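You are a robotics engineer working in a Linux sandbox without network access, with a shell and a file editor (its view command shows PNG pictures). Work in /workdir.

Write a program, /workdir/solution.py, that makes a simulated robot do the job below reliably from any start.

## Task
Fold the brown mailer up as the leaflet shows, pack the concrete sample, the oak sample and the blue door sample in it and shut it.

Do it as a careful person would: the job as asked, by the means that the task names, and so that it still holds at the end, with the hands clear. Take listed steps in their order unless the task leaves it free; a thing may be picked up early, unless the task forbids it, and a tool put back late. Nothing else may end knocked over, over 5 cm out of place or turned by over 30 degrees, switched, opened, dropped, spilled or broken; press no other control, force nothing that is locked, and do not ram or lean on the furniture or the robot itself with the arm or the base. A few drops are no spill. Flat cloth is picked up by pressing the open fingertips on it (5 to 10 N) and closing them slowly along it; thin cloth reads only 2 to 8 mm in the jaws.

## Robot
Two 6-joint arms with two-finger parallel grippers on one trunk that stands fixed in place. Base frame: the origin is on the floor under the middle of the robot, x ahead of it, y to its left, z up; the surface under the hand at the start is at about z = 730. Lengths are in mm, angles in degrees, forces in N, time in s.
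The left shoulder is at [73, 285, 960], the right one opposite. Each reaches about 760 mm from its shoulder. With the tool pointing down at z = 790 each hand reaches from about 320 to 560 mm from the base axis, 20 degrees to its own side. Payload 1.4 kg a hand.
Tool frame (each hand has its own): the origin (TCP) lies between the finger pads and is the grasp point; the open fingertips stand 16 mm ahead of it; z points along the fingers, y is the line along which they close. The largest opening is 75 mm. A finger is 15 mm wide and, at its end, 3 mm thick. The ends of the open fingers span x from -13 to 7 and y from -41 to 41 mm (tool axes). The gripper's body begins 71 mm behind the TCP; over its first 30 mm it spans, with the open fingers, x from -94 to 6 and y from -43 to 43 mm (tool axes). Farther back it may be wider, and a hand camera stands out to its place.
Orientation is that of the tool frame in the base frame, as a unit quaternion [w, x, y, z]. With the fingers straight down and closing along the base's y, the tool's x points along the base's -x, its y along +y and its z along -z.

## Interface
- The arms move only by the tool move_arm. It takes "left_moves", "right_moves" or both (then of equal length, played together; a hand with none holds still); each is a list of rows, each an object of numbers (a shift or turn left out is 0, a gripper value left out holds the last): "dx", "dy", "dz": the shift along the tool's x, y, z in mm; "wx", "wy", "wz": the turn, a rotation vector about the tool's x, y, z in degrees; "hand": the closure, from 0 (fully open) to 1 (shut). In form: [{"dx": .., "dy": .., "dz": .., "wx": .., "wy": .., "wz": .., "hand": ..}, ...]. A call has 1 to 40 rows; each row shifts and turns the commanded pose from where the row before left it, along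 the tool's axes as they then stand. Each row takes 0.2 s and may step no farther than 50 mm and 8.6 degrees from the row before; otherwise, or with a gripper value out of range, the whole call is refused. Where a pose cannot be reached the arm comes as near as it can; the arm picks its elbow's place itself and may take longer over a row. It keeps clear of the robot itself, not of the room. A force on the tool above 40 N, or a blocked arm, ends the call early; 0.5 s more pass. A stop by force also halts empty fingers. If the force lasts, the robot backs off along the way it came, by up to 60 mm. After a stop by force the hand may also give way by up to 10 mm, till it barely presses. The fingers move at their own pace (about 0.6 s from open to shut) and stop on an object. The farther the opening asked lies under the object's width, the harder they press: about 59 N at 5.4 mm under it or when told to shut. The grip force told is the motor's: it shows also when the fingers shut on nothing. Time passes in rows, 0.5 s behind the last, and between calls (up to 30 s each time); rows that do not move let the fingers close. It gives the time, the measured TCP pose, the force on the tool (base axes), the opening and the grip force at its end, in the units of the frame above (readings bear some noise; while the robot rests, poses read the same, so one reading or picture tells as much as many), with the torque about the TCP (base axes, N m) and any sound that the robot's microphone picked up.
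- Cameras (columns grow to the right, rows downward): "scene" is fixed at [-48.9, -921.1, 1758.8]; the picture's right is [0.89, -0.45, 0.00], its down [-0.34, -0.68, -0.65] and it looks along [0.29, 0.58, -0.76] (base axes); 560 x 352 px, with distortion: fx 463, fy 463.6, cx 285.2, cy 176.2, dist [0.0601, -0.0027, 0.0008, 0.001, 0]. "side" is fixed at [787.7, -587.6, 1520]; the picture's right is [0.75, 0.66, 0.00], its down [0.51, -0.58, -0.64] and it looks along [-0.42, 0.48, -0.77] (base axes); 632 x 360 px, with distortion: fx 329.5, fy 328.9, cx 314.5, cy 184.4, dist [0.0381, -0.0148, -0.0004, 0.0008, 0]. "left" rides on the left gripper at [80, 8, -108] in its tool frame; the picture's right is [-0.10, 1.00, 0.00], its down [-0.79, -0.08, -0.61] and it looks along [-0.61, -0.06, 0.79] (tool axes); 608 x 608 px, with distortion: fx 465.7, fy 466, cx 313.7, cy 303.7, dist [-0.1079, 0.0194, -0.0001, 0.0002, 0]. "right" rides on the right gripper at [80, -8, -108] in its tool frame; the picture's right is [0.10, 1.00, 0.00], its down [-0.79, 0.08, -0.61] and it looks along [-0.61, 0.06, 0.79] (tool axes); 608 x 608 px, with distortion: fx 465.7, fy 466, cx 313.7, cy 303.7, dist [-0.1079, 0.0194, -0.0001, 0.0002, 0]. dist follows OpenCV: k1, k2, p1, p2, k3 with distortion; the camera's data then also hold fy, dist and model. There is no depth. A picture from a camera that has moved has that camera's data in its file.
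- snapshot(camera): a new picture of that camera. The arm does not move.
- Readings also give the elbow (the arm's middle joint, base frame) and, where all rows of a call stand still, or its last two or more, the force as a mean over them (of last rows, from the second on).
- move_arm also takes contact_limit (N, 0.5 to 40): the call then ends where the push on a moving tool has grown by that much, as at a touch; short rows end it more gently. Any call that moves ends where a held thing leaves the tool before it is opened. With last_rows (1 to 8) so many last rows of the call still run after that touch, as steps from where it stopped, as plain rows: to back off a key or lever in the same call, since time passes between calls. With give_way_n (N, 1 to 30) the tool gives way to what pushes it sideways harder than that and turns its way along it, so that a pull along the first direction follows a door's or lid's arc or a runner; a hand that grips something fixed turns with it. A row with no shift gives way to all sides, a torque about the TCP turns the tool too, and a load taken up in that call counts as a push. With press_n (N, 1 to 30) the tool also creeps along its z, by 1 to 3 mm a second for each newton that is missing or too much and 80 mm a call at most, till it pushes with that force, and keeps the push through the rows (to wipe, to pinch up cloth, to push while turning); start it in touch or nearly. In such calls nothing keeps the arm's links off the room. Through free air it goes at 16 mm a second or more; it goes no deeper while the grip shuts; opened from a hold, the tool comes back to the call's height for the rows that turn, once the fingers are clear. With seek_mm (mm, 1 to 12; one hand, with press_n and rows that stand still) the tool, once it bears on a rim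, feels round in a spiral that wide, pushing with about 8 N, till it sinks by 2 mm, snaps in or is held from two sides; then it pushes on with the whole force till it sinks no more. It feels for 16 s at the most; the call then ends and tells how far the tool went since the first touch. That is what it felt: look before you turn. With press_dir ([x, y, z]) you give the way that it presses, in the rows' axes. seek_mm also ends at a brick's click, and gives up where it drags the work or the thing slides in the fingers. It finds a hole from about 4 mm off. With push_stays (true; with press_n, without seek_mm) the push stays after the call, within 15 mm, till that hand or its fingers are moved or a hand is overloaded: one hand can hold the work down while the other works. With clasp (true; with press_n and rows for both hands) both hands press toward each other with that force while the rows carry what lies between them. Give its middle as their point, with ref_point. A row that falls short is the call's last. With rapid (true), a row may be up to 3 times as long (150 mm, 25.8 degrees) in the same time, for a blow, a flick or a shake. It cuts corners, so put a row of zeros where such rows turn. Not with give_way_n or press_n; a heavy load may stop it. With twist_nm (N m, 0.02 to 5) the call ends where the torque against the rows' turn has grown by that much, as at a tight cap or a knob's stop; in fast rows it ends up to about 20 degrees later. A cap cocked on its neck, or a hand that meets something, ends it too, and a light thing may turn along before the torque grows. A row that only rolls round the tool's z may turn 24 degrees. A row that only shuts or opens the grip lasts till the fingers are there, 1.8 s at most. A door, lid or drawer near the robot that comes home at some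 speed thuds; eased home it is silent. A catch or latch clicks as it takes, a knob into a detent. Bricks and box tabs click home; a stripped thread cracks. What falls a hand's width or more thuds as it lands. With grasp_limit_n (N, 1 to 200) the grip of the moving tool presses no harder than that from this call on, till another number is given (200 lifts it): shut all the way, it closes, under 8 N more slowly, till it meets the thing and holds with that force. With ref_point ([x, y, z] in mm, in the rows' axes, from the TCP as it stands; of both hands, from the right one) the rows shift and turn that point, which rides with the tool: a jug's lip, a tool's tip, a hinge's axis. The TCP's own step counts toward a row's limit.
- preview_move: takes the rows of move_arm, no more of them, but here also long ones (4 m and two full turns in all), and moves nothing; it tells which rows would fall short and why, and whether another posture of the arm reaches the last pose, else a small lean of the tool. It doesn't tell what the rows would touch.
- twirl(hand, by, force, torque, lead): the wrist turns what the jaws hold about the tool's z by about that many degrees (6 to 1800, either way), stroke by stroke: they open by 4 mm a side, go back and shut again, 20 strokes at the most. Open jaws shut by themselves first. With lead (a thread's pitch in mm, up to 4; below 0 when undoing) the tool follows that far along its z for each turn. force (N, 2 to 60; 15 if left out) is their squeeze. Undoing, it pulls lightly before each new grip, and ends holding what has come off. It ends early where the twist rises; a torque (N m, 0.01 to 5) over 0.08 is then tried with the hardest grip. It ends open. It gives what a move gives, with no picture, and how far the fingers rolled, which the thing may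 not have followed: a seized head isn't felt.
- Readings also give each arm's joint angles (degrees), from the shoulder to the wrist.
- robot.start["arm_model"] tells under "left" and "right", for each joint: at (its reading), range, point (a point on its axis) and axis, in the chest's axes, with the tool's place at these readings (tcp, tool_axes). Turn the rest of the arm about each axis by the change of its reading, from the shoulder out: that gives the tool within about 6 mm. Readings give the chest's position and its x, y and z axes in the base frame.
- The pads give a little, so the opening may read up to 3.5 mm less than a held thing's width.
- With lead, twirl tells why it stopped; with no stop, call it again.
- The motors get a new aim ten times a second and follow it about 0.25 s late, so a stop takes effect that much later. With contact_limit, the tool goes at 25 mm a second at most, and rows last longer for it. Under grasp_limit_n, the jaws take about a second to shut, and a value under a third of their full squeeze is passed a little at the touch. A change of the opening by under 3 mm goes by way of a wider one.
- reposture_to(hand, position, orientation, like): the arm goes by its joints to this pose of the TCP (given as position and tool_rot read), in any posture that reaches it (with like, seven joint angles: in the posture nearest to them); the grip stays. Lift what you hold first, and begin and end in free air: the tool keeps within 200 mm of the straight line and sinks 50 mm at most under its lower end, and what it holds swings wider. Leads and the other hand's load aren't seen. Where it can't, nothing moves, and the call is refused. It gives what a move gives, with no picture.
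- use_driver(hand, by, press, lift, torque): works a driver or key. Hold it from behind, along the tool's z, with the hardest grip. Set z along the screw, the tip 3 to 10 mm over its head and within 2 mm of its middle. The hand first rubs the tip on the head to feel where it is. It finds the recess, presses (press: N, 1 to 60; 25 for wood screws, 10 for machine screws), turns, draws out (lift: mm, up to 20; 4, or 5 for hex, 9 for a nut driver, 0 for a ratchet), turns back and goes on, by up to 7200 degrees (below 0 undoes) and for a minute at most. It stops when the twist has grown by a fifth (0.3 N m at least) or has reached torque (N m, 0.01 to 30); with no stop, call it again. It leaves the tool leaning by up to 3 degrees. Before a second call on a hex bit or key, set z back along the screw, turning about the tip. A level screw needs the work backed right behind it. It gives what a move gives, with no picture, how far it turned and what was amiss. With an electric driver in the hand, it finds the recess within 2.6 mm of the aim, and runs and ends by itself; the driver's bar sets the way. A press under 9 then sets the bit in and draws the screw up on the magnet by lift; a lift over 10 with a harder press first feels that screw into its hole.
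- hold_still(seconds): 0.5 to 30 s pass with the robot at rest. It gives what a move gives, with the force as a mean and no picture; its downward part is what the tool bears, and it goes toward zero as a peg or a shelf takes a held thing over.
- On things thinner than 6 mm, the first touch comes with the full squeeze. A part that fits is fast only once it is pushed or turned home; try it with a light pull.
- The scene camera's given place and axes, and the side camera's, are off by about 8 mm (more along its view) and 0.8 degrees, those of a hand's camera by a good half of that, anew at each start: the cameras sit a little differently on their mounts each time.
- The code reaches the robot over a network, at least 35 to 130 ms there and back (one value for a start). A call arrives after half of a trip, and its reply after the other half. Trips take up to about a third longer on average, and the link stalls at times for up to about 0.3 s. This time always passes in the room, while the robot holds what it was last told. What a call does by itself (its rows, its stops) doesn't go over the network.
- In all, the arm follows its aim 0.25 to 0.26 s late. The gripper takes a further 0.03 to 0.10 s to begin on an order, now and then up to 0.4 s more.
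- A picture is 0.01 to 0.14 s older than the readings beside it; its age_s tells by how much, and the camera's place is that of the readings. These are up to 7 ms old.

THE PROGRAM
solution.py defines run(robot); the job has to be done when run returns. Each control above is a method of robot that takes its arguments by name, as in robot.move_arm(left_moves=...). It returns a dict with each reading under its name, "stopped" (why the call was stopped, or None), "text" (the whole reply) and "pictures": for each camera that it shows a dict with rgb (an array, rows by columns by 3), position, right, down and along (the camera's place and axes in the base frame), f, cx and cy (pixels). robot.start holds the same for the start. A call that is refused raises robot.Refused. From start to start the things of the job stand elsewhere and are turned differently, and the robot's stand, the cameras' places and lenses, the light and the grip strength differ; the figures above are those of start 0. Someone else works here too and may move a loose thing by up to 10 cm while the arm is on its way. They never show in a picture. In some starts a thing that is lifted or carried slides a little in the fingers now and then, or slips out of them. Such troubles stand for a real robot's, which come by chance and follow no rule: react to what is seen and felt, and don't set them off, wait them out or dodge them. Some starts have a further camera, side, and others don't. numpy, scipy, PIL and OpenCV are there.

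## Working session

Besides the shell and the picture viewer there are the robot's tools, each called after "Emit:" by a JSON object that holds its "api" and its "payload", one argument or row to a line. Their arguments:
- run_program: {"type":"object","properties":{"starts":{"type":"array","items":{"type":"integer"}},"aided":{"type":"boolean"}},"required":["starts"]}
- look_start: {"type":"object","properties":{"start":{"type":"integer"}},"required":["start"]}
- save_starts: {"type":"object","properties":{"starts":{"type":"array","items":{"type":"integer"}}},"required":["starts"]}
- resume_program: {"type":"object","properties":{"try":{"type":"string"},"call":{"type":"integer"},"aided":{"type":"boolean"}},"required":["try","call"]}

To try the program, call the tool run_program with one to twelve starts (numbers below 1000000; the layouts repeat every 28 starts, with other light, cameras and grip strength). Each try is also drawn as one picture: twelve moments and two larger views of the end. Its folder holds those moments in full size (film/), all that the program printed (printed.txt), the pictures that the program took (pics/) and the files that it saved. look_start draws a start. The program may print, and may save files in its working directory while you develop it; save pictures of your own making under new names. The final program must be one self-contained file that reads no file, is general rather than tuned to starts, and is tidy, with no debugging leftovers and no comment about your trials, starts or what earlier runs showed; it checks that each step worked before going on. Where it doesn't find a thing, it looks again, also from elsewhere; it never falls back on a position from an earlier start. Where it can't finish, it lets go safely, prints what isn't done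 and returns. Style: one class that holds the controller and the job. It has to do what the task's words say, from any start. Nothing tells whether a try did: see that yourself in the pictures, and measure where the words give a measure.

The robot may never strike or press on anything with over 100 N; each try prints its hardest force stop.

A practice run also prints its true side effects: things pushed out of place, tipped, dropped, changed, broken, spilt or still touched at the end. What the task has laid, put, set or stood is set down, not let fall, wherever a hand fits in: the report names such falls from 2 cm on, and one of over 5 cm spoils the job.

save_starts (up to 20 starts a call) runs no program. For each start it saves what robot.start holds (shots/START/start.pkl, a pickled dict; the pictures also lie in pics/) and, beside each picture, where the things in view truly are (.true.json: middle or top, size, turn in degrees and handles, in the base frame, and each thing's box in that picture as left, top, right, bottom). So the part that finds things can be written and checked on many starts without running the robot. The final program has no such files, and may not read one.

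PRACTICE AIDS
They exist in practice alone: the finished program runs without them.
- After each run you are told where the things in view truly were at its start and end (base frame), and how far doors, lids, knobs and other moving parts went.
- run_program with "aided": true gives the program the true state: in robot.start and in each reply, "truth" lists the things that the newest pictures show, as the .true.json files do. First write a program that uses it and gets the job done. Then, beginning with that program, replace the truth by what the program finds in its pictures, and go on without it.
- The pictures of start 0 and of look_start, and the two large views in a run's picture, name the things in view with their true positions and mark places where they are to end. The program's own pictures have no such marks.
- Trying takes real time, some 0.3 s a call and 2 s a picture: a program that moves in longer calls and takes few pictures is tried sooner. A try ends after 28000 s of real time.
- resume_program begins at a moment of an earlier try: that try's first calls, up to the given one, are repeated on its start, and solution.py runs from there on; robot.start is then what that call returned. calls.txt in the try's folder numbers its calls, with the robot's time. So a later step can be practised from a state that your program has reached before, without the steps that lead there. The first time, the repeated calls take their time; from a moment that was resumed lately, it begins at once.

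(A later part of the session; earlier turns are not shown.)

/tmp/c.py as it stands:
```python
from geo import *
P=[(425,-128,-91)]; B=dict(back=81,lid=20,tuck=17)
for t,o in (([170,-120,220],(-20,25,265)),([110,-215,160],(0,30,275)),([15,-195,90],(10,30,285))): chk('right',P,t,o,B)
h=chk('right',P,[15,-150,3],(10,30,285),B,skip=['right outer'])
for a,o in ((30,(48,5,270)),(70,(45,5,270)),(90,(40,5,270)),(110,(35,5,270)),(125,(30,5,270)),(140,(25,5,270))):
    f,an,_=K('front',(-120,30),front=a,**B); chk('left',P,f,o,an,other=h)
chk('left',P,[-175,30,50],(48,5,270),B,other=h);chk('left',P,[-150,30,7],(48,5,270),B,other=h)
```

```bash
cd /workdir/dev; cat ctl.py
```

```text
class Setback(Exception):
    pass


class Controller:
    def __init__(self, robot):
        self.robot = robot
        self.now = dict(robot.start)
        chest = np.array(robot.start["chest position"])
        self.arms = {h: make_arm(robot.start["arm_model"][h], chest) for h in HANDS}
        self.command = {h: self.read_pose(h) for h in HANDS}
        self.aim = {h: self.joints(h) for h in HANDS}
        self.lean = {h: np.zeros(6) for h in HANDS}
        self.push = {h: np.zeros(3) for h in HANDS}
        self.sights = []
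        self.poses = []
        self.box = None
        self.folds = {}

    # ---- readings
    def joints(self, hand):
        return np.array(self.now[hand + "_joint angles"])[JOINTS]

    def read_pose(self, hand):
        return np.array(self.now[hand + "_position"], float), from_quat(self.now[hand + "_tool_rot"])

    def correction(self, hand, q, error=None):
        read, read_axes = forward(self.arms[hand], q)[:2]
        true, true_axes = true_forward(self.arms[hand], q, error)[:2]
        turn = true_axes @ read_axes.T
        return turn, true - turn @ read, read_axes

    def true_pose(self, hand):
        turn, shift, _ = self.correction(hand, self.joints(hand))
        tcp, tool = self.read_pose(hand)
        return turn @ tcp + shift, turn @ tool

    def true_camera(self, hand, q, cam, error=None):
        e = self.arms[hand]["error"] if error is None else error
        turn, shift, tool = self.correction(hand, q, e)
        return dict(cam, at=turn @ (cam["at"] + tool @ e[9:12]) + shift,
                    axes=turn @ from_rotvec(tool @ e[6:9]) @ cam["axes"])

    def picture(self, camera):
        return make_camera(self.robot.snapshot(camera=camera)["pictures"][camera])

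    # ---- motion
    def play(self, paths, grips=None, **options):
        """Send one row for each joint posture in the paths."""
        count = max(len(path) for path in paths.values())
        for first in range(0, count, 40):
            rows = {}
            for hand, path in paths.items():
                rows[hand] = []
                for i in range(first, min(first + 40, count)):
                    self.aim[hand] = path[min(i, len(path) - 1)]
                    tcp, tool = forward(self.arms[hand], self.aim[hand])[:2]
                    last, last_tool = self.command[hand]
                    step = np.r_[last_tool.T @ (tcp - last), to_rotvec(last_tool.T @ tool)]
                    row = dict(zip(("dx", "dy", "dz", "wx", "wy", "wz"), map(float, step)))
                    if grips and grips.get(hand) is not None:
                        grip = np.atleast_1d(grips[hand])
                        row["hand"] = float(grip[min(i, len(grip) - 1)])
                    rows[hand].append(row)
                    self.command[hand] = tcp, tool
            reply = self.robot.move_arm(**{h + "_moves": r for h, r in rows.items()}, **options)
            self.now.update(reply)
            if "out of reach" in reply["text"]: print("SHORT", [l for l in reply["text"].split("\n") if "out of reach" in l])
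            if reply["stopped"] or "out of reach" in reply["text"]:
                for hand in paths:
                    self.aim[hand], self.lean[hand], self.push[hand] = self.joints(hand), np.zeros(6), np.zeros(3)
                    self.synchronise(hand)
                raise Setback(reply["stopped"] or "a pose was out of reach")
        return True

    def joint_path(self, hand, goal, start=None, step=40.0, turn=7.5):
        arm = self.arms[hand]
        start = self.aim[hand] if start is None else start
        poses = [forward(arm, start + (goal - start) * u)[:2] for u in np.linspace(0, 1, 9)]
        need = max(max(np.linalg.norm(a[0] - b[0]) / step, np.linalg.norm(to_rotvec(a[1].T @ b[1])) / turn)
                   for a, b in zip(poses, poses[1:]))
        return [start + (goal - start) * u for u in np.linspace(0, 1, int(8 * need) + 2)[1:]]

    def solve(self, hand, tip, tool, seed=None):
        return inverse(self.arms[hand], tip - tool @ TIP, tool, self.aim[hand] if seed is None else seed)

    def tip_path(self, hand, way, step=30.0, turn=7.0):
        """Joint postures that carry the fingertips straight through these poses, pushing with these forces."""
        arm, q = self.arms[hand], self.aim[hand]
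        rest = q - self.lean[hand]
        tcp, tool = true_forward(arm, rest)[:2]
        tip, push, path = tcp + tool @ TIP, self.push[hand], []
        for next_tip, next_tool, next_push in way:
            spin = to_rotvec(tool.T @ next_tool)
            count = int(max(np.linalg.norm(next_tip - tip) / step, np.linalg.norm(spin) / turn,
                            np.linalg.norm(next_push - push) / 4) * 0.999) + 1
            for u in np.arange(1, count + 1) / count:
                place = tip + (next_tip - tip) * u
                rest, miss = self.solve(hand, place, tool @ from_rotvec(spin * u), rest)
                if miss > 3:
                    print("MISS", hand, np.round(place), round(miss, 1), np.round(rest))
                points, axes = true_forward(arm, rest)[2:]
                torque = cross(axes, place - points) @ (push + (next_push - push) * u) / 1000
                self.lean[hand] = torque * (SOFTNESS + arm["error"][18:24])
                path += self.joint_path(hand, rest + self.lean[hand], q, 48.0, 8.3)
                q = path[-1]
            tip, tool, push = next_tip, next_tool, next_push
        self.aim[hand], self.push[hand] = q, push
        return path

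    def synchronise(self, hand):
        """Make the commanded pose known exactly, by a move to the pose of the last aim or to one a little higher."""
        arm = self.arms[hand]
        here, tool = self.command[hand] = forward(arm, self.aim[hand])[:2]
        x, y, z, w = Rotation.from_matrix(tool).as_quat()
        for tcp in (here, here + [0, 0, 8], here + [12, 0, 12], here - 25 * tool[:, 2]):
            q = inverse(arm, tcp, tool, self.aim[hand], forward)[0]
            try:
                self.now.update(self.robot.reposture_to(hand=hand, position=[float(v) for v in tcp],
                                                        orientation=[float(w), float(x), float(y), float(z)],
                                                        like=[float(v) for v in np.insert(q, 2, 0)]))
            except self.robot.Refused:
                continue
            self.aim[hand], self.command[hand] = q, (tcp, tool)
            return

    # ---- calibration
    def sight(self, hand, reaches):
        cam, q = self.picture(hand), self.joints(hand)
        seen, information, match = place_camera(self.true_camera(hand, q, cam), self.box, reaches)
        if match < 40:
            return False
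        turn, shift = box_frame(self.box)
        both = np.kron(np.eye(2), turn)
        tcp, _, points, axes = forward(self.arms[hand], q)
        jitter = 0.06 * np.vstack([axes.T, np.radians(cross(axes, cam["at"] - points)).T])
        noise = 0.8 * np.linalg.inv(information + 1e-4 * np.eye(6)) + jitter @ jitter.T
        self.sights.append(dict(hand=hand, q=q, cam=dict(at=cam["at"], axes=cam["axes"]), pose=len(self.poses) - 1,
                                at=turn.T @ (seen["at"] - shift), axes=turn.T @ seen["axes"], match=match,
                                whiten=np.linalg.inv(np.linalg.cholesky(both.T @ noise @ both))))
        return True

    def calibrate(self):
        """Fit both arms' errors and the blank's poses to all sights so far."""
        x = np.r_[self.arms["left"]["error"], self.arms["right"]["error"], np.ravel(self.poses)]
        mean = np.r_[ERROR_MEAN, ERROR_MEAN, np.ravel(self.poses)]
        weight = 1 / np.r_[ERROR_SPREAD, ERROR_SPREAD, np.tile([50, 50, 20], len(self.poses))] ** 2
        for _ in range(2):
            normal, pull = np.diag(weight), weight * (x - mean)
            for i, hand in enumerate(HANDS):
                arm, used = self.arms[hand], np.arange(24) + 24 * i
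                error, jac = jacobian(lambda e: (true_forward(arm, arm["at"], e)[0] - arm["tcp"]) / 4.0, x[used])
                normal[np.ix_(used, used)] += jac.T @ jac
                pull[used] += jac.T @ error
            for s in self.sights:
                used = np.r_[np.arange(24) + 24 * HANDS.index(s["hand"]), 48 + 3 * s["pose"] + np.arange(3)]

                def miss(y):
                    cam = self.true_camera(s["hand"], s["q"], s["cam"], y[:24])
                    turn, shift = box_frame(y[24:])
                    return s["whiten"] @ np.r_[to_rotvec(turn.T @ cam["axes"] @ s["axes"].T),
                                               turn.T @ (cam["at"] - shift) - s["at"]]

                error, jac = jacobian(miss, x[used])
                s["miss"] = np.linalg.norm(error)
                trust = min(1.0, 6 / s["miss"]) ** 2 if _ else 1.0
                normal[np.ix_(used, used)] += trust * jac.T @ jac
                pull[used] += trust * jac.T @ error
            x = x - np.linalg.solve(normal, pull)
        self.arms["left"]["error"], self.arms["right"]["error"] = x[:24], x[24:48]
        self.poses = list(x[48:].reshape(-1, 3))
        self.box = self.poses[-1].copy()
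```

```bash
cd /workdir/dev; cat job.py
```

```text
TIP_CORNERS = np.array([[x, s * y, z] for x, y, z in ((6.5, 2.5, 0), (-3, 2.5, 0), (-12, 3.5, -5)) for s in (1, -1)])
NO_PUSH = np.zeros(3)
SHUT, OPEN = 1.0, 0.0
OTHER = {"left": "right", "right": "left"}
SIGN = {"left": 1, "right": -1}
EAR_ANGLES = (0, 25, 55, 90, 125, 150, 176)
EAR_LEANS = {
    "right back ear": [(-30, 30, 150), (-20, 30, 135), (0, 30, 120), (10, 22, 120), (28, 22, 120), (38, 22, 120), (40, 22, 120)],
    "left back ear": [(-30, -38, 180), (-10, -48, 180), (18, -48, 180), (30, -40, 180), (32, -32, 165), (40, -30, 150), (40, -30, 135)],
    "right front ear": [(30, 25, 105), (28, 25, 105), (20, 20, 105), (12, 16, 105), (8, 16, 105), (6, 16, 105), (2, 16, 105)],
    "left front ear": [(30, -25, 255), (28, -25, 255), (20, -20, 255), (12, -16, 255), (8, -16, 255), (6, -16, 255), (2, -16, 255)],
}


def face_point(panel, xy, folds, lean, gap=0.0):
    """Where the shut fingertips stand when they touch a panel's outer face at a place."""
    turn, shift = panel_frames(folds)[panel]
    normal = turn[:, 2]
    return turn @ [*xy, 0] + shift - normal * ((TIP_CORNERS @ leaning(*lean).T @ normal).max() + gap)


class Job(Controller):
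    # ---- strokes in the blank's frame
    def at(self, point, lean, push=NO_PUSH, pad=NO_PUSH):
        turn, shift = box_frame(self.box)
        tool = turn @ leaning(*lean)
        return turn @ point + shift - tool @ pad, tool, turn @ push

    def tip_pose(self, hand):
        tcp, tool = true_forward(self.arms[hand], self.aim[hand] - self.lean[hand])[:2]
        return tcp + tool @ TIP, tool

    def stroke(self, hand, way, grip=None, step=12.0):
        return self.play({hand: self.tip_path(hand, way, step)}, {hand: grip})

    def route(self, hand, goal):
        """Joint postures that lead to a posture, clear of the card, the robot and the room."""
        arm, start = self.arms[hand], self.aim[hand]
        card = card_points(self.box, self.folds)
        card = np.c_[card, np.zeros(len(card))][card[:, 2] > TABLE + 6]
        other = np.vstack(arm_balls(self.arms[OTHER[hand]], self.aim[OTHER[hand]] - self.lean[OTHER[hand]])) + [0, 0, 0, 12]
        things = np.vstack([card, other])

        def room(q):
            fingers, fore, upper = arm_balls(arm, q)
            balls = np.vstack([fingers, fore])
            x, y, z, radius = balls.T
            return np.r_[gaps(balls, things), gaps(fingers, upper), z - radius - TABLE - 18,
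                         np.hypot(np.maximum(x - 163, 0), np.maximum(np.abs(z - 835) - 32, 0)) - radius,
                         np.maximum(z - 960, np.minimum(250 - y, 640 - x)) - radius]

        wanted = np.minimum(np.minimum(room(start), room(goal)) - 2, 20)

        def judge(vias):
            knots, crowding, length = [start, *vias, goal], 0.0, 0.0
            for a, b in zip(knots, knots[1:]):
                span = np.abs((b - a) * [1.5, 1.5, 1.3, 1, 0.7, 0.4]).max()
                length += np.linalg.norm(b - a)
                for u in np.linspace(1, 0, int(span / 5) + 1, endpoint=False):
                    crowding += np.maximum(wanted - room(a + (b - a) * u), 0).max() ** 2
            return crowding + 0.1 * length, crowding

        def raised(q, by):
            tcp, tool = true_forward(arm, q)[:2]
            return inverse(arm, tcp + by * EZ, tool, q, steps=8)[0]

        cost, crowding, vias = *judge([]), []
        if crowding > 15:
            options = [[raised(start, a), raised(goal, b)] for a, b in ((60, 60), (160, 60), (60, 160), (200, 200))]
            cost, crowding, vias = min(((*judge(v), v) for v in options), key=lambda option: option[0])
        chance = np.random.default_rng(0)
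        for k in range(250):
            if crowding <= 15:
                break
            shake = chance.normal(0, chance.choice([3, 8, 20]), (2, 6)) * (chance.random((2, 1)) < 0.7)
            trial = list(np.clip(vias + shake, arm["range"][:, 0] + 4, arm["range"][:, 1] - 4))
            verdict = judge(trial)
            if verdict[0] < cost:
                (cost, crowding), vias = verdict, trial
        if vias: print("route", hand, k, round(crowding))
        knots = [start, *vias, goal]
        return [q for a, b in zip(knots, knots[1:]) for q in self.joint_path(hand, b, a)]

    def fly(self, hand, pose, grip=None):
        goal, miss = self.solve(hand, *pose[:2], self.arms[hand]["at"])
        if miss > 3: print("MISS fly", hand, pose[0], miss, goal)
        return self.play({hand: self.route(hand, goal)}, {hand: grip})

    def rise(self, hand, by=70.0):
        tip, tool = self.tip_pose(hand)
        return self.tip_path(hand, [(tip, tool, NO_PUSH), (tip - 8 * tool[:, 2], tool, NO_PUSH),
                                    (tip - by * tool[:, 2], tool, NO_PUSH)])

    def lift_off(self, hands, by=70.0):
        self.play({hand: self.rise(hand, by) for hand in hands})

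    def park(self, hands=HANDS):
        for hand in hands:
            self.fly(hand, (np.array([300, 300 if hand == "left" else -330, 990.0]), leaning(0, 0, 180)), SHUT)

    def upright(self, hand, point):
        """An orientation that reaches a point well: leaning outward the farther away it is."""
        out = point[:2] - self.arms[hand]["point"][0][:2]
        tilt = np.radians(np.clip((np.linalg.norm(out) - 370) / 7, 0, 38))
        return tool_axes([*(unit(out) * np.sin(tilt)), -np.cos(tilt)], [*-out, 0])

    def set_down(self, poses, force, above=60.0):
        """Put fingertips on places and press."""
        for hand, (tip, tool) in poses.items():
            self.fly(hand, (tip - above * tool[:, 2], tool), SHUT)
        self.play({h: self.tip_path(h, [(tip - 10 * tool[:, 2], tool, NO_PUSH)])
                   + self.tip_path(h, [(tip, tool, NO_PUSH), (tip, tool, -force * EZ)], 6)
                   for h, (tip, tool) in poses.items()})

    def hold(self, hand, xy, lean, force=14.0, above=60.0):
        self.set_down({hand: self.at([*xy, CARD + 2], lean)[:2]}, force, above)

    def drag(self, tracks, force=6.0):
        """Press fingertips on things and slide them along these tracks."""
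        self.set_down({h: (track[0], self.upright(h, track[0])) for h, track in tracks.items()}, force)
        paths = {}
        for hand, track in tracks.items():
            track = np.vstack([track, track[-1] + 9 * unit(track[-1] - track[-2] + 1e-6)])
            way = [(b, self.upright(hand, b), force * (0.4 * unit(b - a + 1e-6) - EZ)) for a, b in zip(track, track[1:])]
            paths[hand] = self.tip_path(hand, way + [(*way[-1][:2], -force * EZ)], 40)
        self.play(paths)
        for hand in tracks: self.note('dragged', hand)
        self.lift_off(tracks, 50)

    def slide_blank(self, goal):
        spots = np.array([[x, y, CARD + 2] for x in range(-120, 311, 20) for y in range(-240, 241, 20)
                          if all(any(cv2.pointPolygonTest(p["outline"].astype(np.float32), (x + dx, y + dy), True) > -3
                                     for p in PANELS.values()) for dx in (-12, 12) for dy in (-12, 12))], float)
        for _ in range(8):
            self.look()
            left = np.r_[goal[:2] - self.box[:2], wrap(goal[2] - self.box[2])]
            if np.linalg.norm(left[:2]) < 15 and abs(left[2]) < 5:
                return
            count = int(max(np.linalg.norm(left[:2]) / 12, abs(left[2]) / 3)) + 3
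            frames = [box_frame(self.box + left * u) for u in np.linspace(0, 1, count)]
            tracks = np.array([spots @ turn.T + shift for turn, shift in frames])
            ease = {}
            for hand in HANDS:
                reach = np.linalg.norm(tracks[..., :2] - self.arms[hand]["point"][0][:2], axis=2)
                ease[hand] = np.minimum(np.minimum(590 - reach, reach - 240), tracks[..., 0] - self.table_edge - 15)
            apart = tracks[:, :, None, :2] - tracks[:, None, :, :2]
            both = np.minimum(np.minimum(ease["left"][:, :, None], ease["right"][:, None]),
                              np.minimum(apart[..., 1] - 110, np.linalg.norm(apart, axis=3) - 190))
            both = np.minimum.accumulate(both)
            steps = int((both.max((1, 2)) > 0).sum())
            i, j = np.unravel_index(both[steps - 1].argmax(), both.shape[1:])
            print("slide", self.box, steps, count, spots[i], spots[j], both[steps - 1].max())
            self.drag({"left": tracks[:steps, i], "right": tracks[:steps, j]})

    # ---- folding
    def peel(self, hand, hinge, outward, length, camera, top, force, sideways=0.0, start=0.0):
        """Raise a flap by the friction of one open finger's pad against its edge, and ease it back.

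        The second finger stays low and keeps the panel behind the crease down. The other hand holds the blank
        and pushes back."""
        hinge, outward, holder = np.array([*hinge, 2.0]), np.array([*outward, 0.0]), OTHER[hand]
        held, weight = self.tip_pose(holder), self.push[holder]
        lower = min(length * np.sin(np.radians(start)), 5.0)

        def pose(angle, push, beyond=0.0, above=0.0, up=0.0):
            radial = outward * np.cos(np.radians(angle)) + EZ * np.sin(np.radians(angle))
            tilt = np.degrees(np.arcsin((7 - 0.88 * length * radial[2]) / 75))
            lean = (*(-tilt * outward + sideways * cross(EZ, outward))[:2], camera)
            tool = leaning(*lean)
            pad = np.array([2 - np.clip(30 * tool[2, 0], -4.5, 4.5), 37.5 * np.sign(tool[:, 1] @ outward), -lower])
            return self.at(hinge + (length + beyond) * radial + above * EZ, lean, up * EZ - push * radial, pad)

        def braced(way, step):
            paths = {hand: [], holder: []}
            for knot in way:
                path, before = self.tip_path(hand, [knot], step), self.aim[holder]
                after = self.tip_path(holder, [(*held, weight - 0.4 * knot[2] * [1, 1, 0])])[-1]
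                paths[hand] += path
                paths[holder] += list(np.linspace(before, after, len(path) + 1)[1:])
            self.play(paths)

        down = 4.0 if start < 5 else 0.0
        self.fly(hand, pose(start, 0, 10, 50), OPEN)
        self.stroke(hand, [pose(start, 0, 5, 7)], step=25)
        braced([pose(start, 0, 4, -1), pose(start, 0, 4, -1.5, -down), pose(start, force / 2, 0, -1.5, -down),
                pose(start, force, 0, -1.5, -down * 0.75)], 3)
        self.snote("in", hand)
        braced([pose(angle, force, up=2) for angle in np.linspace(start, top, 6)[1:]], 4)
        self.snote("arc", hand)
        braced([pose(top * 0.75, force * 0.8), pose(top / 2, force * 0.6), pose(top / 2, 0, 3)], 6)
        self.stroke(hand, [pose(top / 2, 0, 14), pose(top / 2, 0, 20, 40)], step=20)
        self.snote("off", hand)

    def loosen(self, hand, flap, *how, **options):
        """Peel a flap till it rests high enough for the fingertips to get under it."""
        for _ in range(5):
            self.look()
            if self.folds[flap] > 11.5:
                return
            self.peel(hand, *how, start=max(self.folds[flap], 0), **options)

    def follow(self, hand, knots, step=12.0):
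        """Carry the shut fingertips over places on panels: (panel, place, crease angles, lean)."""
        self.stroke(hand, [self.at(face_point(*knot), knot[3]) for knot in knots], SHUT, step)
        self.note("follow %s" % knots[-1][2].get(knots[-1][0]), hand)

    def slip_under(self, hand, edge, outward, lean, depth=12.0):
        """Bring the shut fingertips, just over the table, under a flap's raised edge."""
        edge, outward = np.array([*edge, -(TIP_CORNERS @ leaning(*lean).T)[:, 2].min()]), np.array([*outward, 0.0])
        self.fly(hand, self.at(edge + 30 * outward + 45 * EZ, lean), SHUT)
        self.stroke(hand, [self.at(edge + 14 * outward + 8 * EZ, lean)], step=20)
        self.stroke(hand, [self.at(edge + 8 * outward + EZ, lean), self.at(edge - depth * outward + EZ, lean)], step=6)
        self.note("under", hand)

    def loosen_tuck(self):
        self.look()
        self.hold("left", (-10, 0), (40, 20, 270), 22)
        self.loosen("right", "tuck", (254, 30), (1, 0), 65.7, 270, 42, 12)
        self.lift_off(["left"])

    def raise_front(self):
        self.look()
        self.hold("right", (30, -45), (-40, 15, 255), 22)
        self.loosen("left", "front", (-61.5, -45), (-1, 0), 72.8, 270, 40, 15, sideways=-22)

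        def knots(rows):
            return [("front", (-121, -45), dict(front=angle), (lean, 5, 270)) for angle, lean in rows]

        self.slip_under("left", (-132, -45), (-1, 0), (48, 5, 270))
        self.follow("left", knots([(30, 48), (50, 48)]))
        self.follow("left", knots([(70, 48), (90, 48)]))
        self.follow("left", knots([(110, 45), (125, 42), (140, 42), (148, 42)]))
        self.follow("left", knots([(125, 42), (105, 45), (85, 45), (60, 45)]))
        self.lift_off(HANDS)

    def raise_back(self):
        self.look()
        self.hold("left", (-30, 215), (53, 10, 255), 22, 45)
        low, middle, high = (-42, 38, 245), (-32, 30, 250), (-20, 18, 255)

        def knots(rows):
            return [("tuck", (298, -35), dict(back=back, lid=lid, tuck=tuck), lean) for back, lid, tuck, lean in rows]

        self.slip_under("right", (317, -35), (1, 0), low)
        self.follow("right", knots([(3, 3, 26, low), (22, 14, 25, low), (40, 16, 24, middle)]), 18)
        self.follow("right", knots([(60, 17, 24, middle), (78, 17, 24, high), (94, 17, 24, high), (108, 17, 24, high)]), 18)
        self.follow("right", knots([(120, 18, 24, high), (135, 18, 24, high)]), 18)
        self.follow("right", knots([(143, 18, 23, high)]), 18)
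        self.follow("right", knots([(135, 12, 18, high), (120, 10, 17, high), (105, 8, 17, high), (95, 6, 17, high),
                                    (80, 3, 17, high), (64, 0, 17, middle)]), 25)
        self.lift_off(["left"], 45)

    def carry(self, goal):
        """Draw the box to a pose by its front wall."""
        self.look()
        turn, shift = panel_frames(dict(front=max(self.folds["front"], 76)))["front"]
        tool = tool_axes(turn @ rot(EZ, 22) @ EX, -EY)
        tip = turn @ [-104, -28, HINGE_Z] + shift

        def pose(box, back=0.0, up=0.0):
            turn, shift = box_frame(box)
            return turn @ (tip - back * tool[:, 2]) + shift + up * EZ, turn @ tool, NO_PUSH

        self.fly("right", pose(self.box, 75), 0.35)
        self.stroke("right", [pose(self.box)], step=20)
        self.stroke("right", [pose(self.box)], SHUT)
        self.note("pinched", "right")
        self.stroke("right", [pose(self.box + (goal - self.box) * u, up=1.5) for u in np.linspace(0, 1, 12)], step=15)
        self.box = goal
        self.stroke("right", [pose(goal)] * 2)
        self.stroke("right", [pose(goal)], 0.35)
        self.note("carried", "right")
        self.lift_off(["right"])

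    def fold_ear(self, side, wall):
        self.look()
        ear, holder, y = f"{side} {wall} ear", OTHER[side], SIGN[side]
        self.hold(holder, (-5, -150 * y), (5, 10 * y, 180 - 60 * y), 22)
        leans = EAR_LEANS[ear]
        place = (85.5 if wall == "back" else -85.5, 146 * y)
        knots = [(ear, place, {**self.folds, ear: angle}, lean) for angle, lean in zip(EAR_ANGLES, leans)]
        ready = face_point(*knots[0], gap=7)
        self.fly(side, self.at(ready + [0, 45 * y, 30], leans[0]), SHUT)
        self.stroke(side, [self.at(ready + [0, 25 * y, 5], leans[0]), self.at(ready, leans[0])])
        self.note("ready", side)
        self.follow(side, knots[:3])
        self.follow(side, knots[3:5])
        self.follow(side, knots[5:])
        self.follow(side, knots[-2:2:-1])
        self.stroke(side, [self.at(face_point(*knots[3], gap=10), leans[3])])
        self.lift_off(HANDS)

    def glide(self, hand, knots, step=9.0):
        """Pass through poses while the jaws go to these openings: (pose, opening)."""
        path, grips = [], []
        for pose, opening in knots:
            part = self.tip_path(hand, [pose], step)
            stages = np.clip(int(abs(opening - self.opening[hand]) / 3.3), 1, len(part))
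            share = np.ceil(np.arange(1, len(part) + 1) * stages / len(part)) / stages
            grips += list(1 - (self.opening[hand] + (opening - self.opening[hand]) * share) / 75)
            path, self.opening[hand] = path + part, opening
        self.play({hand: path}, {hand: grips})

    def fork(self, side, outer, top, inner, tilt, opening):
        """The pose in which the leading finger's tip lies on an inner wall while the other finger trails outside."""
        y = SIGN[side]
        turn, shift = panel_frames({side + " outer": outer, side + " top": top, side + " inner": inner})[side + " inner"]
        lean = (10, -y * tilt, 180)
        inward = leaning(*lean)[:, 1] * -y
        return self.at(turn @ [-8, 240 * y, -2.5] + shift - inward * (opening / 2 + 1.5), lean), opening

    def roll_up(self, side):
        self.look()
        y = SIGN[side]
        self.hold(OTHER[side], (-10, -72 * y), (10, 0, 180), 22, 95)
        for _ in range(4):
            self.look()
            turn, shift = panel_frames(self.folds)[side + " inner"]
            height = (turn @ [0, 252.9 * y, 0] + shift)[2]
            print("edge height", height)
            if height > 13.5:
                break
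            self.peel(side, (0, 179.8 * y), (0, y), 73.1, 180, 40, 13, start=np.degrees(np.arcsin(max(height, 0) / 73.1)))
        self.wait(.5); self.dump("peeled" + side)

    def roll_over(self, side):
        y = SIGN[side]
        self.slip_under(side, (-8, 249 * y), (0, y), (10, -48 * y, 180))
        self.opening = {side: 0}
        for rows in (((3, 8, 14, 48, 0), (25, 9, 18, 48, 0), (50, 9, 21, 48, 0)), ((72, 8, 22, 46, 0), (86, 8, 22, 42, 40)),
                     ((86, 14, 40, 27, 75),), ((86, 20, 68, 10, 75),), ((87, 28, 92, 0, 68),)):
            self.glide(side, [self.fork(side, *row) for row in rows])
            self.snote("fork %s" % (rows[-1],), side)
```

```bash
cd /workdir/dev; cat devx.py off.py geo.py; cat c.py; ls ../runs | tail -12; ls ../start0/pics ../shots/17 ../shots/17/pics
```

```text
import pickle, time, os
np.set_printoptions(suppress=True, linewidth=200, precision=1)
SHORT = {'front wall': 'front', 'back wall': 'back', 'lid': 'lid', 'tuck flap': 'tuck'}
for _s in ('left', 'right'):
    for _a, _b in (('front ear', 'front ear'), ('back ear', 'back ear'), ('outer wall', 'outer'), ('wall top', 'top'), ('inner wall', 'inner'), ('lid wing', 'wing')):
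        SHORT[_s + ' ' + _a] = _s + ' ' + _b
DOWN = tool_axes([0, 0, -1], [-1, 0, 0])
ABBR = lambda k: k.replace('left ', 'L').replace('right ', 'R').replace('front ear', 'fe').replace('back ear', 'be').replace('outer', 'o').replace('inner', 'i').replace('wing', 'w').replace('top', 't')


class Dev(Job):
    def tangles(s):
        return {SHORT[t['name'][13:]]: t['now'] for t in s.now.get('truth', []) if t['name'][13:] in SHORT}

    def thing(s, name):
        return next((t for t in s.now.get('truth', []) if t['name'].startswith(name)), None)

    def tbox(s):
        for t in s.now.get('truth', []):
            if t['name'] == 'brown mailer': return np.array([t['centre'][0], t['centre'][1], (t['yaw'] + 270) % 360 - 180]), t['centre'][2], t['tilt']

    def picture(s, camera):
        r = s.robot.snapshot(camera=camera)
        if 'truth' in r: s.now['truth'] = r['truth']
        return make_camera(r['pictures'][camera])

    def look(s):
        if s.tbox() is None or len(s.tangles()) < 10: s.picture('scene')
        s.box = s.tbox()[0]; s.folds = {**getattr(s, 'folds', {}), **s.tangles()}

    def tipb(s, h):
        tcp, tool = s.true_pose(h); R, t = box_frame(s.box); return R.T @ (tcp + tool @ TIP - t)

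    def note(s, tag, h=None):
        o = [tag, 't%.0f' % s.now['time']]; f = lambda v: '(%.0f %.0f %.0f)' % tuple(v)
        R, t = box_frame(s.box)
        if h: o += [h[0] + f(s.tipb(h)), 'e' + f(s.tipb(h) - R.T @ (s.tip_pose(h)[0] - t)), 'F' + f(R.T @ s.now[h + '_contact_force'])]
        a = {ABBR(k): round(v) for k, v in s.tangles().items() if abs(v) > 1.5}
        last = s.__dict__.get('_a', {}); s._a = a
        ch = a if h is None else {k: a.get(k, 0) for k in {**last, **a} if abs(a.get(k, 0) - last.get(k, 0)) > 0}
        tb = s.tbox()
        if tb is not None:
            dd = np.r_[R[:2, :2].T @ (tb[0] - s.box)[:2], wrap((tb[0] - s.box)[2])]
            if abs(dd).max() > 1.2 or tb[2] > 0: o += ['box' + f(dd), 'tilt%d' % tb[2]]
        print(*o, ' '.join('%s=%d' % kv for kv in ch.items()), s.now.get('stopped') or '', *[l for l in s.now['text'].split('\n') if 'sound' in l or 'heard' in l or 'click' in l])

    def snote(s, tag, h=None):
        if s.tbox() is None or s.__dict__.get('seeall'): s.picture('scene')
        s.note(tag, h)

    def preview(s, hand, poses):
        last, last_tool = s.command[hand]; rows = []
        for tip, tool, _ in poses:
            q, m = s.solve(hand, tip, tool); tcp, tool = forward(s.arms[hand], q)[:2]
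            rows.append(dict(zip(("dx", "dy", "dz", "wx", "wy", "wz"), map(float, np.r_[last_tool.T @ (tcp - last), to_rotvec(last_tool.T @ tool)]))))
            last, last_tool = tcp, tool; print('  q', q, round(m, 1))
        print(s.robot.preview_move(**{hand + '_moves': rows})['text'][:700])

    def wait(s, t):
        s.now.update(s.robot.hold_still(seconds=t))

    def devcal(s, n=7):
        s.box = s.tbox()[0]; s.poses = [s.box.copy()]; rng = np.random.default_rng(1)
        s.park()
        for h in HANDS: s.synchronise(h)
        for h, sg in (('right', -1), ('left', 1)):
            K = s.arms[h]; k = 0
            while k < n:
                p = np.array([rng.uniform(250, 520), rng.uniform(-380, 80) if h == 'right' else rng.uniform(-200, 150), rng.uniform(785, 900)])
                az = np.degrees(np.arctan2(p[1] - sg * 300, p[0] - 60))
                R = rot(EZ, az) @ rot(EY, -rng.uniform(-10, 45)) @ rot(EX, rng.uniform(-30, 30)) @ rot(EZ, -85 + 170 * k / (n - 1)) @ DOWN
                q, e1 = inverse(K, p, R, s.aim[h], forward)
                if e1 > .5 or (q < K['range'][:, 0] + 8).any() or (q > K['range'][:, 1] - 8).any() or q[2] < 20: continue
                cam = p + R @ [80, 0, -108]; v = R @ unit([-.3, 0, .95]); hit = cam + v * (733 - cam[2]) / v[2]
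                if v[2] > -.5 or np.linalg.norm(hit[:2] - s.box[:2] - 60 * rot(EZ, s.box[2])[:2, 0]) > 190 or cam[2] < 900 or cam[0] < 210: continue
                path = s.joint_path(h, q)
                if min(forward(K, w)[0][2] for w in path) < 775: continue
                s.play({h: path + [q]}); k += 1
                if s.sight(h, (50, 40, 25, 14, 8, 5, 3, 3)):
                    s.calibrate()
                    if s.sights[-1]['miss'] > 12: s.sights.pop(); s.calibrate(); s.calibrate()
            s.park([h])
        print('cal', s.box, s.tbox(), [(x['match'], round(x['miss'], 1)) for x in s.sights]); print(s.arms['left']['error']); print(s.arms['right']['error'])

    def dump(s, name):
        d = {k: v for k, v in s.__dict__.items() if k not in ('robot', 'now')}; d['_t'] = s.now['time']
        pickle.dump(d, open(name + '.pkl', 'wb')); s.note('DUMP ' + name)


def resume(robot):
    import base64, zlib
    d = Dev.__new__(Dev); d.__dict__.update(pickle.loads(zlib.decompress(base64.b64decode(STATE)))); d.robot = robot; d.now = dict(robot.start)
    return d
import pickle,glob
exec(''.join(open('/workdir/dev/'+f).read() for f in ['core.py','model.py','ctl.py','job.py','devx.py']))
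def load(run,name):
    d=Dev.__new__(Dev); d.__dict__.update(pickle.load(open(glob.glob('/workdir/runs/%s_*'%run)[0]+'/'+name+'.pkl','rb'))); return d
import os
exec(open('/workdir/dev/core.py').read()); exec(open('/workdir/dev/model.py').read())
from scipy.ndimage import distance_transform_edt
np.set_printoptions(suppress=True,linewidth=220,precision=1)
G0=np.array([-140.,-110,-290]); RES=2.0; GN=(135,111,180)
def hand_occ(w):
    x,y,z=np.meshgrid(*[G0[i]+RES*np.arange(GN[i]) for i in range(3)],indexing='ij'); s=-z; ay=abs(y)
    back=np.interp(s,[0,5,56,58,77],[-3,-12,-50,-90,-94]); th=np.interp(s,[0,28,66,77],[3,6.3,22,24])
    o=(s>=0)&(s<=77)&(x<=6.5)&(x>=back)&(ay>=w/2-0.5)&(ay<=w/2+th)
    o|=(s>=77)&(s<=112)&(x<=6.5)&(x>=-94)&(ay<=np.where(s<87,50,45))
    o|=(s>=110)&(s<=290)&((x+44)**2+y**2<=np.where(s<200,30,42)**2)
    o|=(abs(s-132)<=7)&(x>-44)&(x<85)&(ay<=12)
    o|=((x-86)**2+(s-131)**2+np.maximum(ay-8,0)**2<=18**2)
    return o
_S={}
def hand_sdf(w):
    if w not in _S:
        f=f'/tmp/sdf{w}.npy'
        if not os.path.exists(f):
            o=hand_occ(w); np.save(f,((distance_transform_edt(~o)-distance_transform_edt(o)+np.where(o,.5,-.5))*RES).astype(np.float32))
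        _S[w]=np.load(f)
    return _S[w]
def sdf(loc,w=0):
    S=hand_sdf(w); i=np.rint((loc-G0.astype(np.float32))/RES).astype(np.int32); j=np.clip(i,0,np.array(GN)-1)
    return S[j[...,0],j[...,1],j[...,2]]+np.abs(i-j).max(-1)*RES
def hand_pts(w=0,n=500):
    S=hand_sdf(w); i=np.argwhere((S<0)&(S>-1.5)); P=G0+RES*i
    keep=[np.argmax(P[:,2])]; d=np.linalg.norm(P-P[keep[0]],axis=1)
    for _ in range(n): keep.append(np.argmax(d)); d=np.minimum(d,np.linalg.norm(P-P[keep[-1]],axis=1))
    return P[keep]
HP={}
def hp(w):
    if w not in HP: HP[w]=hand_pts(w)
    return HP[w]
def fast_ik(hand,tip,T):
    """tip (...,3), T (...,3,3) world -> q, margin (deg; reach counted as elbow margin)"""
    z,x=T[...,2],T[...,0]; W=tip-(166.3+16)*z-44*x-np.array([60,300 if hand=='left' else -300,960.])
    az=np.arctan2(W[...,1],W[...,0]); r=np.stack([np.cos(az),np.sin(az),0*az],-1); t=np.stack([-np.sin(az),np.cos(az),0*az],-1)
    yaw=np.arcsin(np.clip((z*t).sum(-1),-1,1)); psi=np.arctan2(-z[...,2],(z*r).sum(-1))
    x0=-np.sin(psi)[...,None]*r-np.cos(psi)[...,None]*EZ; roll=np.arctan2((cross(x0,x)*z).sum(-1),(x0*x).sum(-1))
    R=np.hypot(W[...,0],W[...,1])-20-74*np.cos(psi); H=W[...,2]+74*np.sin(psi); D=np.hypot(R,H); a,b=264.,252.24
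    c=(a*a+b*b-D*D)/(2*a*b); inner=np.degrees(np.arccos(np.clip(c,-1,1))); q3=90+(103.76-inner)
    q2=np.degrees(np.arctan2(R,H)-np.arccos(np.clip((a*a+D*D-b*b)/(2*a*D),-1,1)))
    q=np.stack([np.degrees(az),q2,q3,np.degrees(psi)-q2-q3+90,90+np.degrees(yaw),np.degrees(roll)],-1)
    m=np.minimum(q-[-148,-88,2,-88,2,-118],[148,118,175,88,178,118]-q)
    m[...,2]=np.minimum(m[...,2],(a+b-D)*0.8)
    return q,m.min(-1)
def tools(hx,hy,phi):
    z=np.stack([np.tan(np.radians(hx)),np.tan(np.radians(hy)),-np.ones_like(hx,float)],-1); z=z/np.linalg.norm(z,axis=-1,keepdims=True)
    v=np.stack([np.cos(np.radians(phi)),np.sin(np.radians(phi)),0*phi],-1)
    x=v-(z-EZ)*((z*v).sum(-1)/(1-z[...,2]))[...,None]
    return np.stack([x,cross(z,x),z],-1)
def sample_panel(o,step=7):
    P=[]
    for a,b in zip(o,np.roll(o,-1,0)): P+=list(a+(b-a)*np.linspace(0,1,int(np.linalg.norm(b-a)/4)+2)[:-1,None])
    lo,hi=o.min(0),o.max(0)
    for x in np.arange(lo[0]+step/2,hi[0],step):
        for y in np.arange(lo[1]+step/2,hi[1],step):
            if cv2.pointPolygonTest(o.astype(np.float32),(float(x),float(y)),True)>2: P.append([x,y])
    return np.c_[P,np.full(len(P),1.5)]
PP={k:sample_panel(p['outline'],9) for k,p in PANELS.items()}
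def card_pts(ang):
    F=panel_frames(ang); return np.vstack([PP[k]@F[k][0].T+F[k][1] for k in PP]),np.concatenate([[k]*len(PP[k]) for k in PP])
TIPS=np.array([[x,y*sg,z] for x,y,z in ((6.5,2.5,0),(-3,2.5,0),(-12,3.5,-5)) for sg in (1,-1)])
STEEP=[0.08]
def touch(panel,xy,ang,T,gap=0,face=-1):
    """tip centre so that the shut tip touches the panel's outer (face -1) side"""
    R,t=panel_frames(ang)[panel]; n=-face*R[:,2]; c=R@np.array([*xy,0 if face<0 else 3])+t
    o=np.einsum('...ij,kj->...ki',T,TIPS); p=c-n*((o@n).max(-1)+gap)[...,None]
    return p+np.where(T[...,2]@n<STEEP[0],5000.,0)[...,None] if T.ndim>2 else p
def clearance(tip,T,pts,w=0,smin=14):
    """worst shortfall against the wanted clearance; tip (N,3), T (N,3,3)"""
    out=np.empty(len(tip)); arg=np.empty(len(tip),int); near=np.linalg.norm(pts-tip.mean(0),axis=1)<300; idx=np.nonzero(near)[0]; P=pts[near].astype(np.float32)
    if not len(P): return np.full(len(tip),99.),np.zeros(len(tip),int)
    for k in range(0,len(tip),300):
        loc=np.matmul(P[None]-tip[k:k+300,None].astype(np.float32),T[k:k+300].astype(np.float32))
        d=sdf(loc,w)-1.5; s=np.linalg.norm(loc,axis=-1); d=np.where(s<smin,50,d-np.clip(0.08*(s-25),-1,7))
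        out[k:k+300]=d.min(1); arg[k:k+300]=idx[d.argmin(1)]
    return out,arg
def table_gap(tip,T,w=0):
    H=hp(w); H=H[H[:,2]<-25]; return (tip[:,None,2]+T[:,2]@H.T-np.clip(0.12*(-H[:,2]-20),0,12)).min(1)
def world(pose,tip,T):
    R,t=box_frame(pose); return tip@R.T+t,R@T
def beam_gap(tipw,Tw,w=0):
    H=hp(w); P=tipw[:,None]+np.einsum('nij,kj->nki',Tw,H)
    d=np.stack([P[...,0]-163,np.maximum(803-P[...,2],P[...,2]-867)],-1); return (np.linalg.norm(np.maximum(d,0),axis=-1)+np.minimum(d.max(-1),0)).min(1)-10
def plan(hand,poses,knots,other=None,grid=None,smooth=0.06,w=0,want=None,verbose=True):
    """knots: (tipfun(T), angles); DP over tool orientations"""
    hx,hy,ph=[a.ravel().astype(float) for a in np.meshgrid(*(grid or (np.arange(-50,51,10),np.arange(-50,51,10),np.arange(0,360,15))),indexing='ij')]
    T=tools(hx,hy,ph); C=[];info=[];I=[]
    for k,(f,ang,*rest) in enumerate(knots):
        tip=f(T)+np.zeros((len(T),3)); m=np.min([fast_ik(hand,*world(p,tip,T))[1] for p in poses],0); tg=table_gap(tip,T,w)
        i=np.nonzero((m>3)&(tg>-3))[0]; i=i[beam_gap(*world(poses[0],tip[i],T[i]),w)>0] if len(i) else i
        if not len(i): print('knot',k,'no pose',m.max()); return
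        pts,names=card_pts(ang)
        if rest and rest[0]: keep=~np.isin(names,rest[0]); pts,names=pts[keep],names[keep]
        cl,arg=clearance(tip[i],T[i],pts,w); oc=np.full(len(i),99.) if other is None else clearance(tip[i],T[i],other,w)[0]-20
        cost=np.maximum(3-cl,0)**2*.3+np.maximum(-cl,0)*4+np.maximum(-oc,0)*2+np.maximum(14-m[i],0)**2*.1+np.maximum(2-tg[i],0)**2+0.001*(hx[i]**2+hy[i]**2)
        b=np.argsort(cost)[:900]; I.append(i[b]); C.append(cost[b]); info.append((tip[i][b],m[i][b],cl[b],names[arg[b]],tg[i][b],oc[b],fast_ik(hand,*world(poses[0],tip[i][b],T[i][b]))[0]))
    acc=C[0]; back=[]
    for k in range(1,len(knots)):
        tr=T[I[k]].reshape(-1,9)@T[I[k-1]].reshape(-1,9).T; d=np.degrees(np.arccos(np.clip((tr-1)/2,-1,1)))
        d=d+1000*(abs(info[k][6][:,5,None]-info[k-1][6][None,:,5])>120)
        tot=acc[None]+smooth*d+smooth*0.05*d*d; back.append(tot.argmin(1)); acc=tot.min(1)+C[k]
    j=[acc.argmin()]
    for b in back[::-1]: j.append(b[j[-1]])
    j=j[::-1]
    if verbose:
        for k,a in enumerate(j):
            n=I[k][a]; t,m,cl,nm,tg,oc,q=[v[a] for v in info[k]]; print(k,t,(int(hx[n]),int(hy[n]),int(ph[n])),'m%.0f cl%.0f %s tg%.0f oc%.0f'%(m,cl,nm,tg,oc),np.round(q))
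    print('cost %.1f'%acc.min()); return [(hx[I[k][a]],hy[I[k][a]],ph[I[k][a]]) for k,a in enumerate(j)]
def holder(tip,o,w=0):
    return hp(w)@tools(*map(np.array,o)).T+tip
def K(panel,xy,skip=None,face=-1,**a):
    a={k.replace('_',' ').replace('L','left').replace('R','right'):v for k,v in a.items()}
    return (lambda T:touch(panel,xy,a,T,face=face),a,skip)
def A(**a): return {k.replace('_',' ').replace('L','left').replace('R','right'):v for k,v in a.items()}
def arm_pts(hand,pose,tip,T):
    """forearm surface points in the box frame"""
    tw,Tw=world(pose,tip,T); q=np.radians(fast_ik(hand,tw,Tw)[0]); base=np.array([60,300 if hand=='left' else -300,960.]); r=np.array([np.cos(q[0]),np.sin(q[0]),0])
    el=base+20*r+264*(np.sin(q[1])*r+np.cos(q[1])*EZ); W=tw-182.3*Tw[:,2]-44*Tw[:,0]; psi=q[3]+q[1]+q[2]-np.pi/2
    w4=W-74*(np.cos(psi)*r-np.sin(psi)*EZ); R,t=box_frame(pose)
    C=np.vstack([el+(w4-el)*np.linspace(0,1,10)[:,None],w4+(W-w4)*np.linspace(0,1,4)[:,None]]); return (C-t)@R
def chk(hand,poses,tip,o,ang,w=0,other=None,skip=None,tag=''):
    T=tools(*map(np.array,map(float,o))); tip=np.array(tip(T) if callable(tip) else tip,float)
    ik=[fast_ik(hand,*world(p,tip,T)) for p in poses]; pts,names=card_pts(ang)
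    if skip: keep=~np.isin(names,skip); pts,names=pts[keep],names[keep]
    cl,arg=clearance(tip[None],T[None],pts,w); oc=99 if other is None else clearance(tip[None],T[None],other,w)[0][0]
    ac=min(np.linalg.norm(arm_pts(hand,p,tip,T)[:,None]-pts,axis=2).min()-42 for p in poses)
    print(tag,hand[0],tip,o,'m',np.round([m for q,m in ik]),'cl%.0f %s tg%.0f oc%.0f arm%.0f beam%.0f'%(cl[0],names[arg[0]],table_gap(tip[None],T[None],w)[0],oc,ac,beam_gap(*world(poses[0],tip[None],T[None]),w)[0]),np.round(ik[0][0]))
    return hp(w)@T.T+tip
def static(hand,poses,tip,states,other=None,w=0,n=6,skip=('floor',),grid=None,extra=None):
    hx,hy,ph=[a.ravel().astype(float) for a in np.meshgrid(*(grid or (np.arange(-50,51,10),np.arange(-50,51,10),np.arange(0,360,15))),indexing='ij')]
    T=tools(hx,hy,ph); tp=(tip(T) if callable(tip) else np.array(tip,float))+np.zeros((len(T),3)); m=np.min([fast_ik(hand,*world(p,tp,T))[1] for p in poses],0); tg=table_gap(tp,T,w)
    i=np.nonzero((m>3)&(tg>-3))[0]; i=i[np.min([beam_gap(*world(p,tp[i],T[i]),w) for p in poses],0)>0] if len(i) else i
    if not len(i): print('none',m.max()); return
    pts=np.vstack([p[~np.isin(nm,skip)] for p,nm in map(card_pts,states)]); pts=np.unique(np.round(pts/3),axis=0)*3
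    cl=clearance(tp[i],T[i],pts,w)[0]; oc=np.full(len(i),99.) if other is None else clearance(tp[i],T[i],other,w)[0]
    cost=np.maximum(8-cl,0)**2*.3+np.maximum(-cl,0)*4+np.maximum(30-oc,0)**2*.1+np.maximum(16-m[i],0)**2*.1+np.maximum(2-tg[i],0)**2+0.001*(hx[i]**2+hy[i]**2)
    for k in np.argsort(cost)[:n]: j=i[k]; print('  ',tp[j],(int(hx[j]),int(hy[j]),int(ph[j])),'m%.0f cl%.0f tg%.0f oc%.0f c%.1f'%(m[j],cl[k],tg[j],oc[k],cost[k]))
def peel_cloud(hand,P,hinge,outward,length,camera,ang,top=38,sideways=0,skip=None):
    out=[]; o=np.array([*outward,0.])
    for a in (0,top):
        rad=o*np.cos(np.radians(a))+EZ*np.sin(np.radians(a)); lean=(*(-10*o+sideways*cross(EZ,o))[:2],camera); T=leaning(*lean)
        tip=np.array([*hinge,2.])+length*rad-T@np.array([2,37.5*np.sign(T[:,1]@o),0])
        c=chk(hand,P,tip,tuple(np.round(lean)),ang,w=75,skip=skip); piv=tip-185*T[:,2]
        out+=[c,(c-piv)@rot(unit(cross(T[:,2],-o)),12).T+piv-10*rad]
    return np.vstack(out)
def free_set(f,ang,skip=None,w=0,need=0,grid=None):
    hx,hy,ph=[a.ravel().astype(float) for a in np.meshgrid(*(grid or (np.arange(-50,51,10),np.arange(-50,51,10),np.arange(0,360,15))),indexing='ij')]
    T=tools(hx,hy,ph); tip=f(T)+np.zeros((len(T),3)); i=np.nonzero((abs(tip).max(1)<2000)&(table_gap(tip,T,w)>0))[0]
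    pts,names=card_pts(ang)
    if skip: pts=pts[~np.isin(names,skip)]
    i=i[clearance(tip[i],T[i],pts,w)[0]>=need]; return tip[i],T[i]
def margin(hand,pose,S,w=0):
    if not len(S[0]): return -99
    tw,Tw=world(pose,*S); m=fast_ik(hand,tw,Tw)[1]; i=np.argsort(-m)[:40]
    return np.minimum(m[i],beam_gap(tw[i],Tw[i],w)).max()
def pose_map(hand,sets,xs=(360,400,440,480),ys=(-160,-100,-40),ths=(-60,-45,-30,-15,0,15,30,45),w=0):
    M=np.array([[[min(margin(hand,(x,y,t),S,w) for S in sets) for t in ths] for x in xs] for y in ys]); return M
def show(M,xs=(360,400,440,480)):
    for j,x in enumerate(xs): print(x,' | '.join(' '.join('%3.0f'%max(v,-9) for v in M[i,j]) for i in range(len(M))))
from geo import *
B=dict(back=60,lid=8,tuck=17,front=62,L_front_ear=85,R_front_ear=85,L_back_ear=85,R_back_ear=85)
rows=[(3,8,14,48,0),(25,10,13,48,0),(50,10,13,48,0),(75,10,13,46,0),(92,12,15,42,40),(92,28,28,25,70),(92,45,45,8,75),(91,55,65,0,64),(90,62,88,0,44),(90,70,110,0,9)]
def fork(side,o,t,i,tilt,w,hx=10,X=-12):
    y={'left':1,'right':-1}[side]; ang={side+' outer':o,side+' top':t,side+' inner':i}
    R,sh=panel_frames(ang)[side+' inner']; lean=(hx,-y*tilt,180); T=leaning(*lean); inward=T[:,1]*np.sign(T[:,1]@[0,-y,0])
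    return R@[X,240*y,-2.0]+sh-inward*(w/2+1.5),lean,ang
for side,P in (('right',[(420,-90,0),(450,-90,0),(430,-90,-10),(430,-90,10)]),('left',[(420,-90,0),(450,-90,0),(430,-90,-10),(430,-90,10)])):
  cl=[]
  for r in rows:
    tip,lean,ang=fork(side,*r); w=0 if r[4]<20 else 40 if r[4]<55 else 75
    cl.append(chk(side,P,tip,lean,{**A(**B),**ang},w=w,skip=[side+' inner',side+' outer',side+' top']))
  peel_cloud(side,P,(0,179.8*(1 if side=='left' else -1)),(0,1 if side=='left' else -1),73.1,180,A(**B),skip=[side+' inner',side+' outer',side+' top'])
  o='left' if side=='right' else 'right'; y=1 if o=='left' else -1
  for xy in ((-15,45),(-25,60),(-10,70)):
    static(o,P[:2],(xy[0],xy[1]*y,4),[A(**B)],other=np.vstack(cl[5:]),n=2)
025_start17
026_start17
027_start17
028_start17
029_start17
030_start17
031_start17
032_start17
033_start17
034_start17
035_start17
036_start17
../shots/17:
pics
start.pkl

../shots/17/pics:
000_left.json
000_left.png
000_left.true.json
000_right.json
000_right.png
000_right.true.json
000_scene.json
000_scene.png
000_scene.true.json
000_side.json
000_side.png
000_side.true.json

../start0/pics:
000_left.json
000_left.png
000_right.json
000_right.png
000_scene.json
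000_scene.png
000_side.json
000_side.png
```

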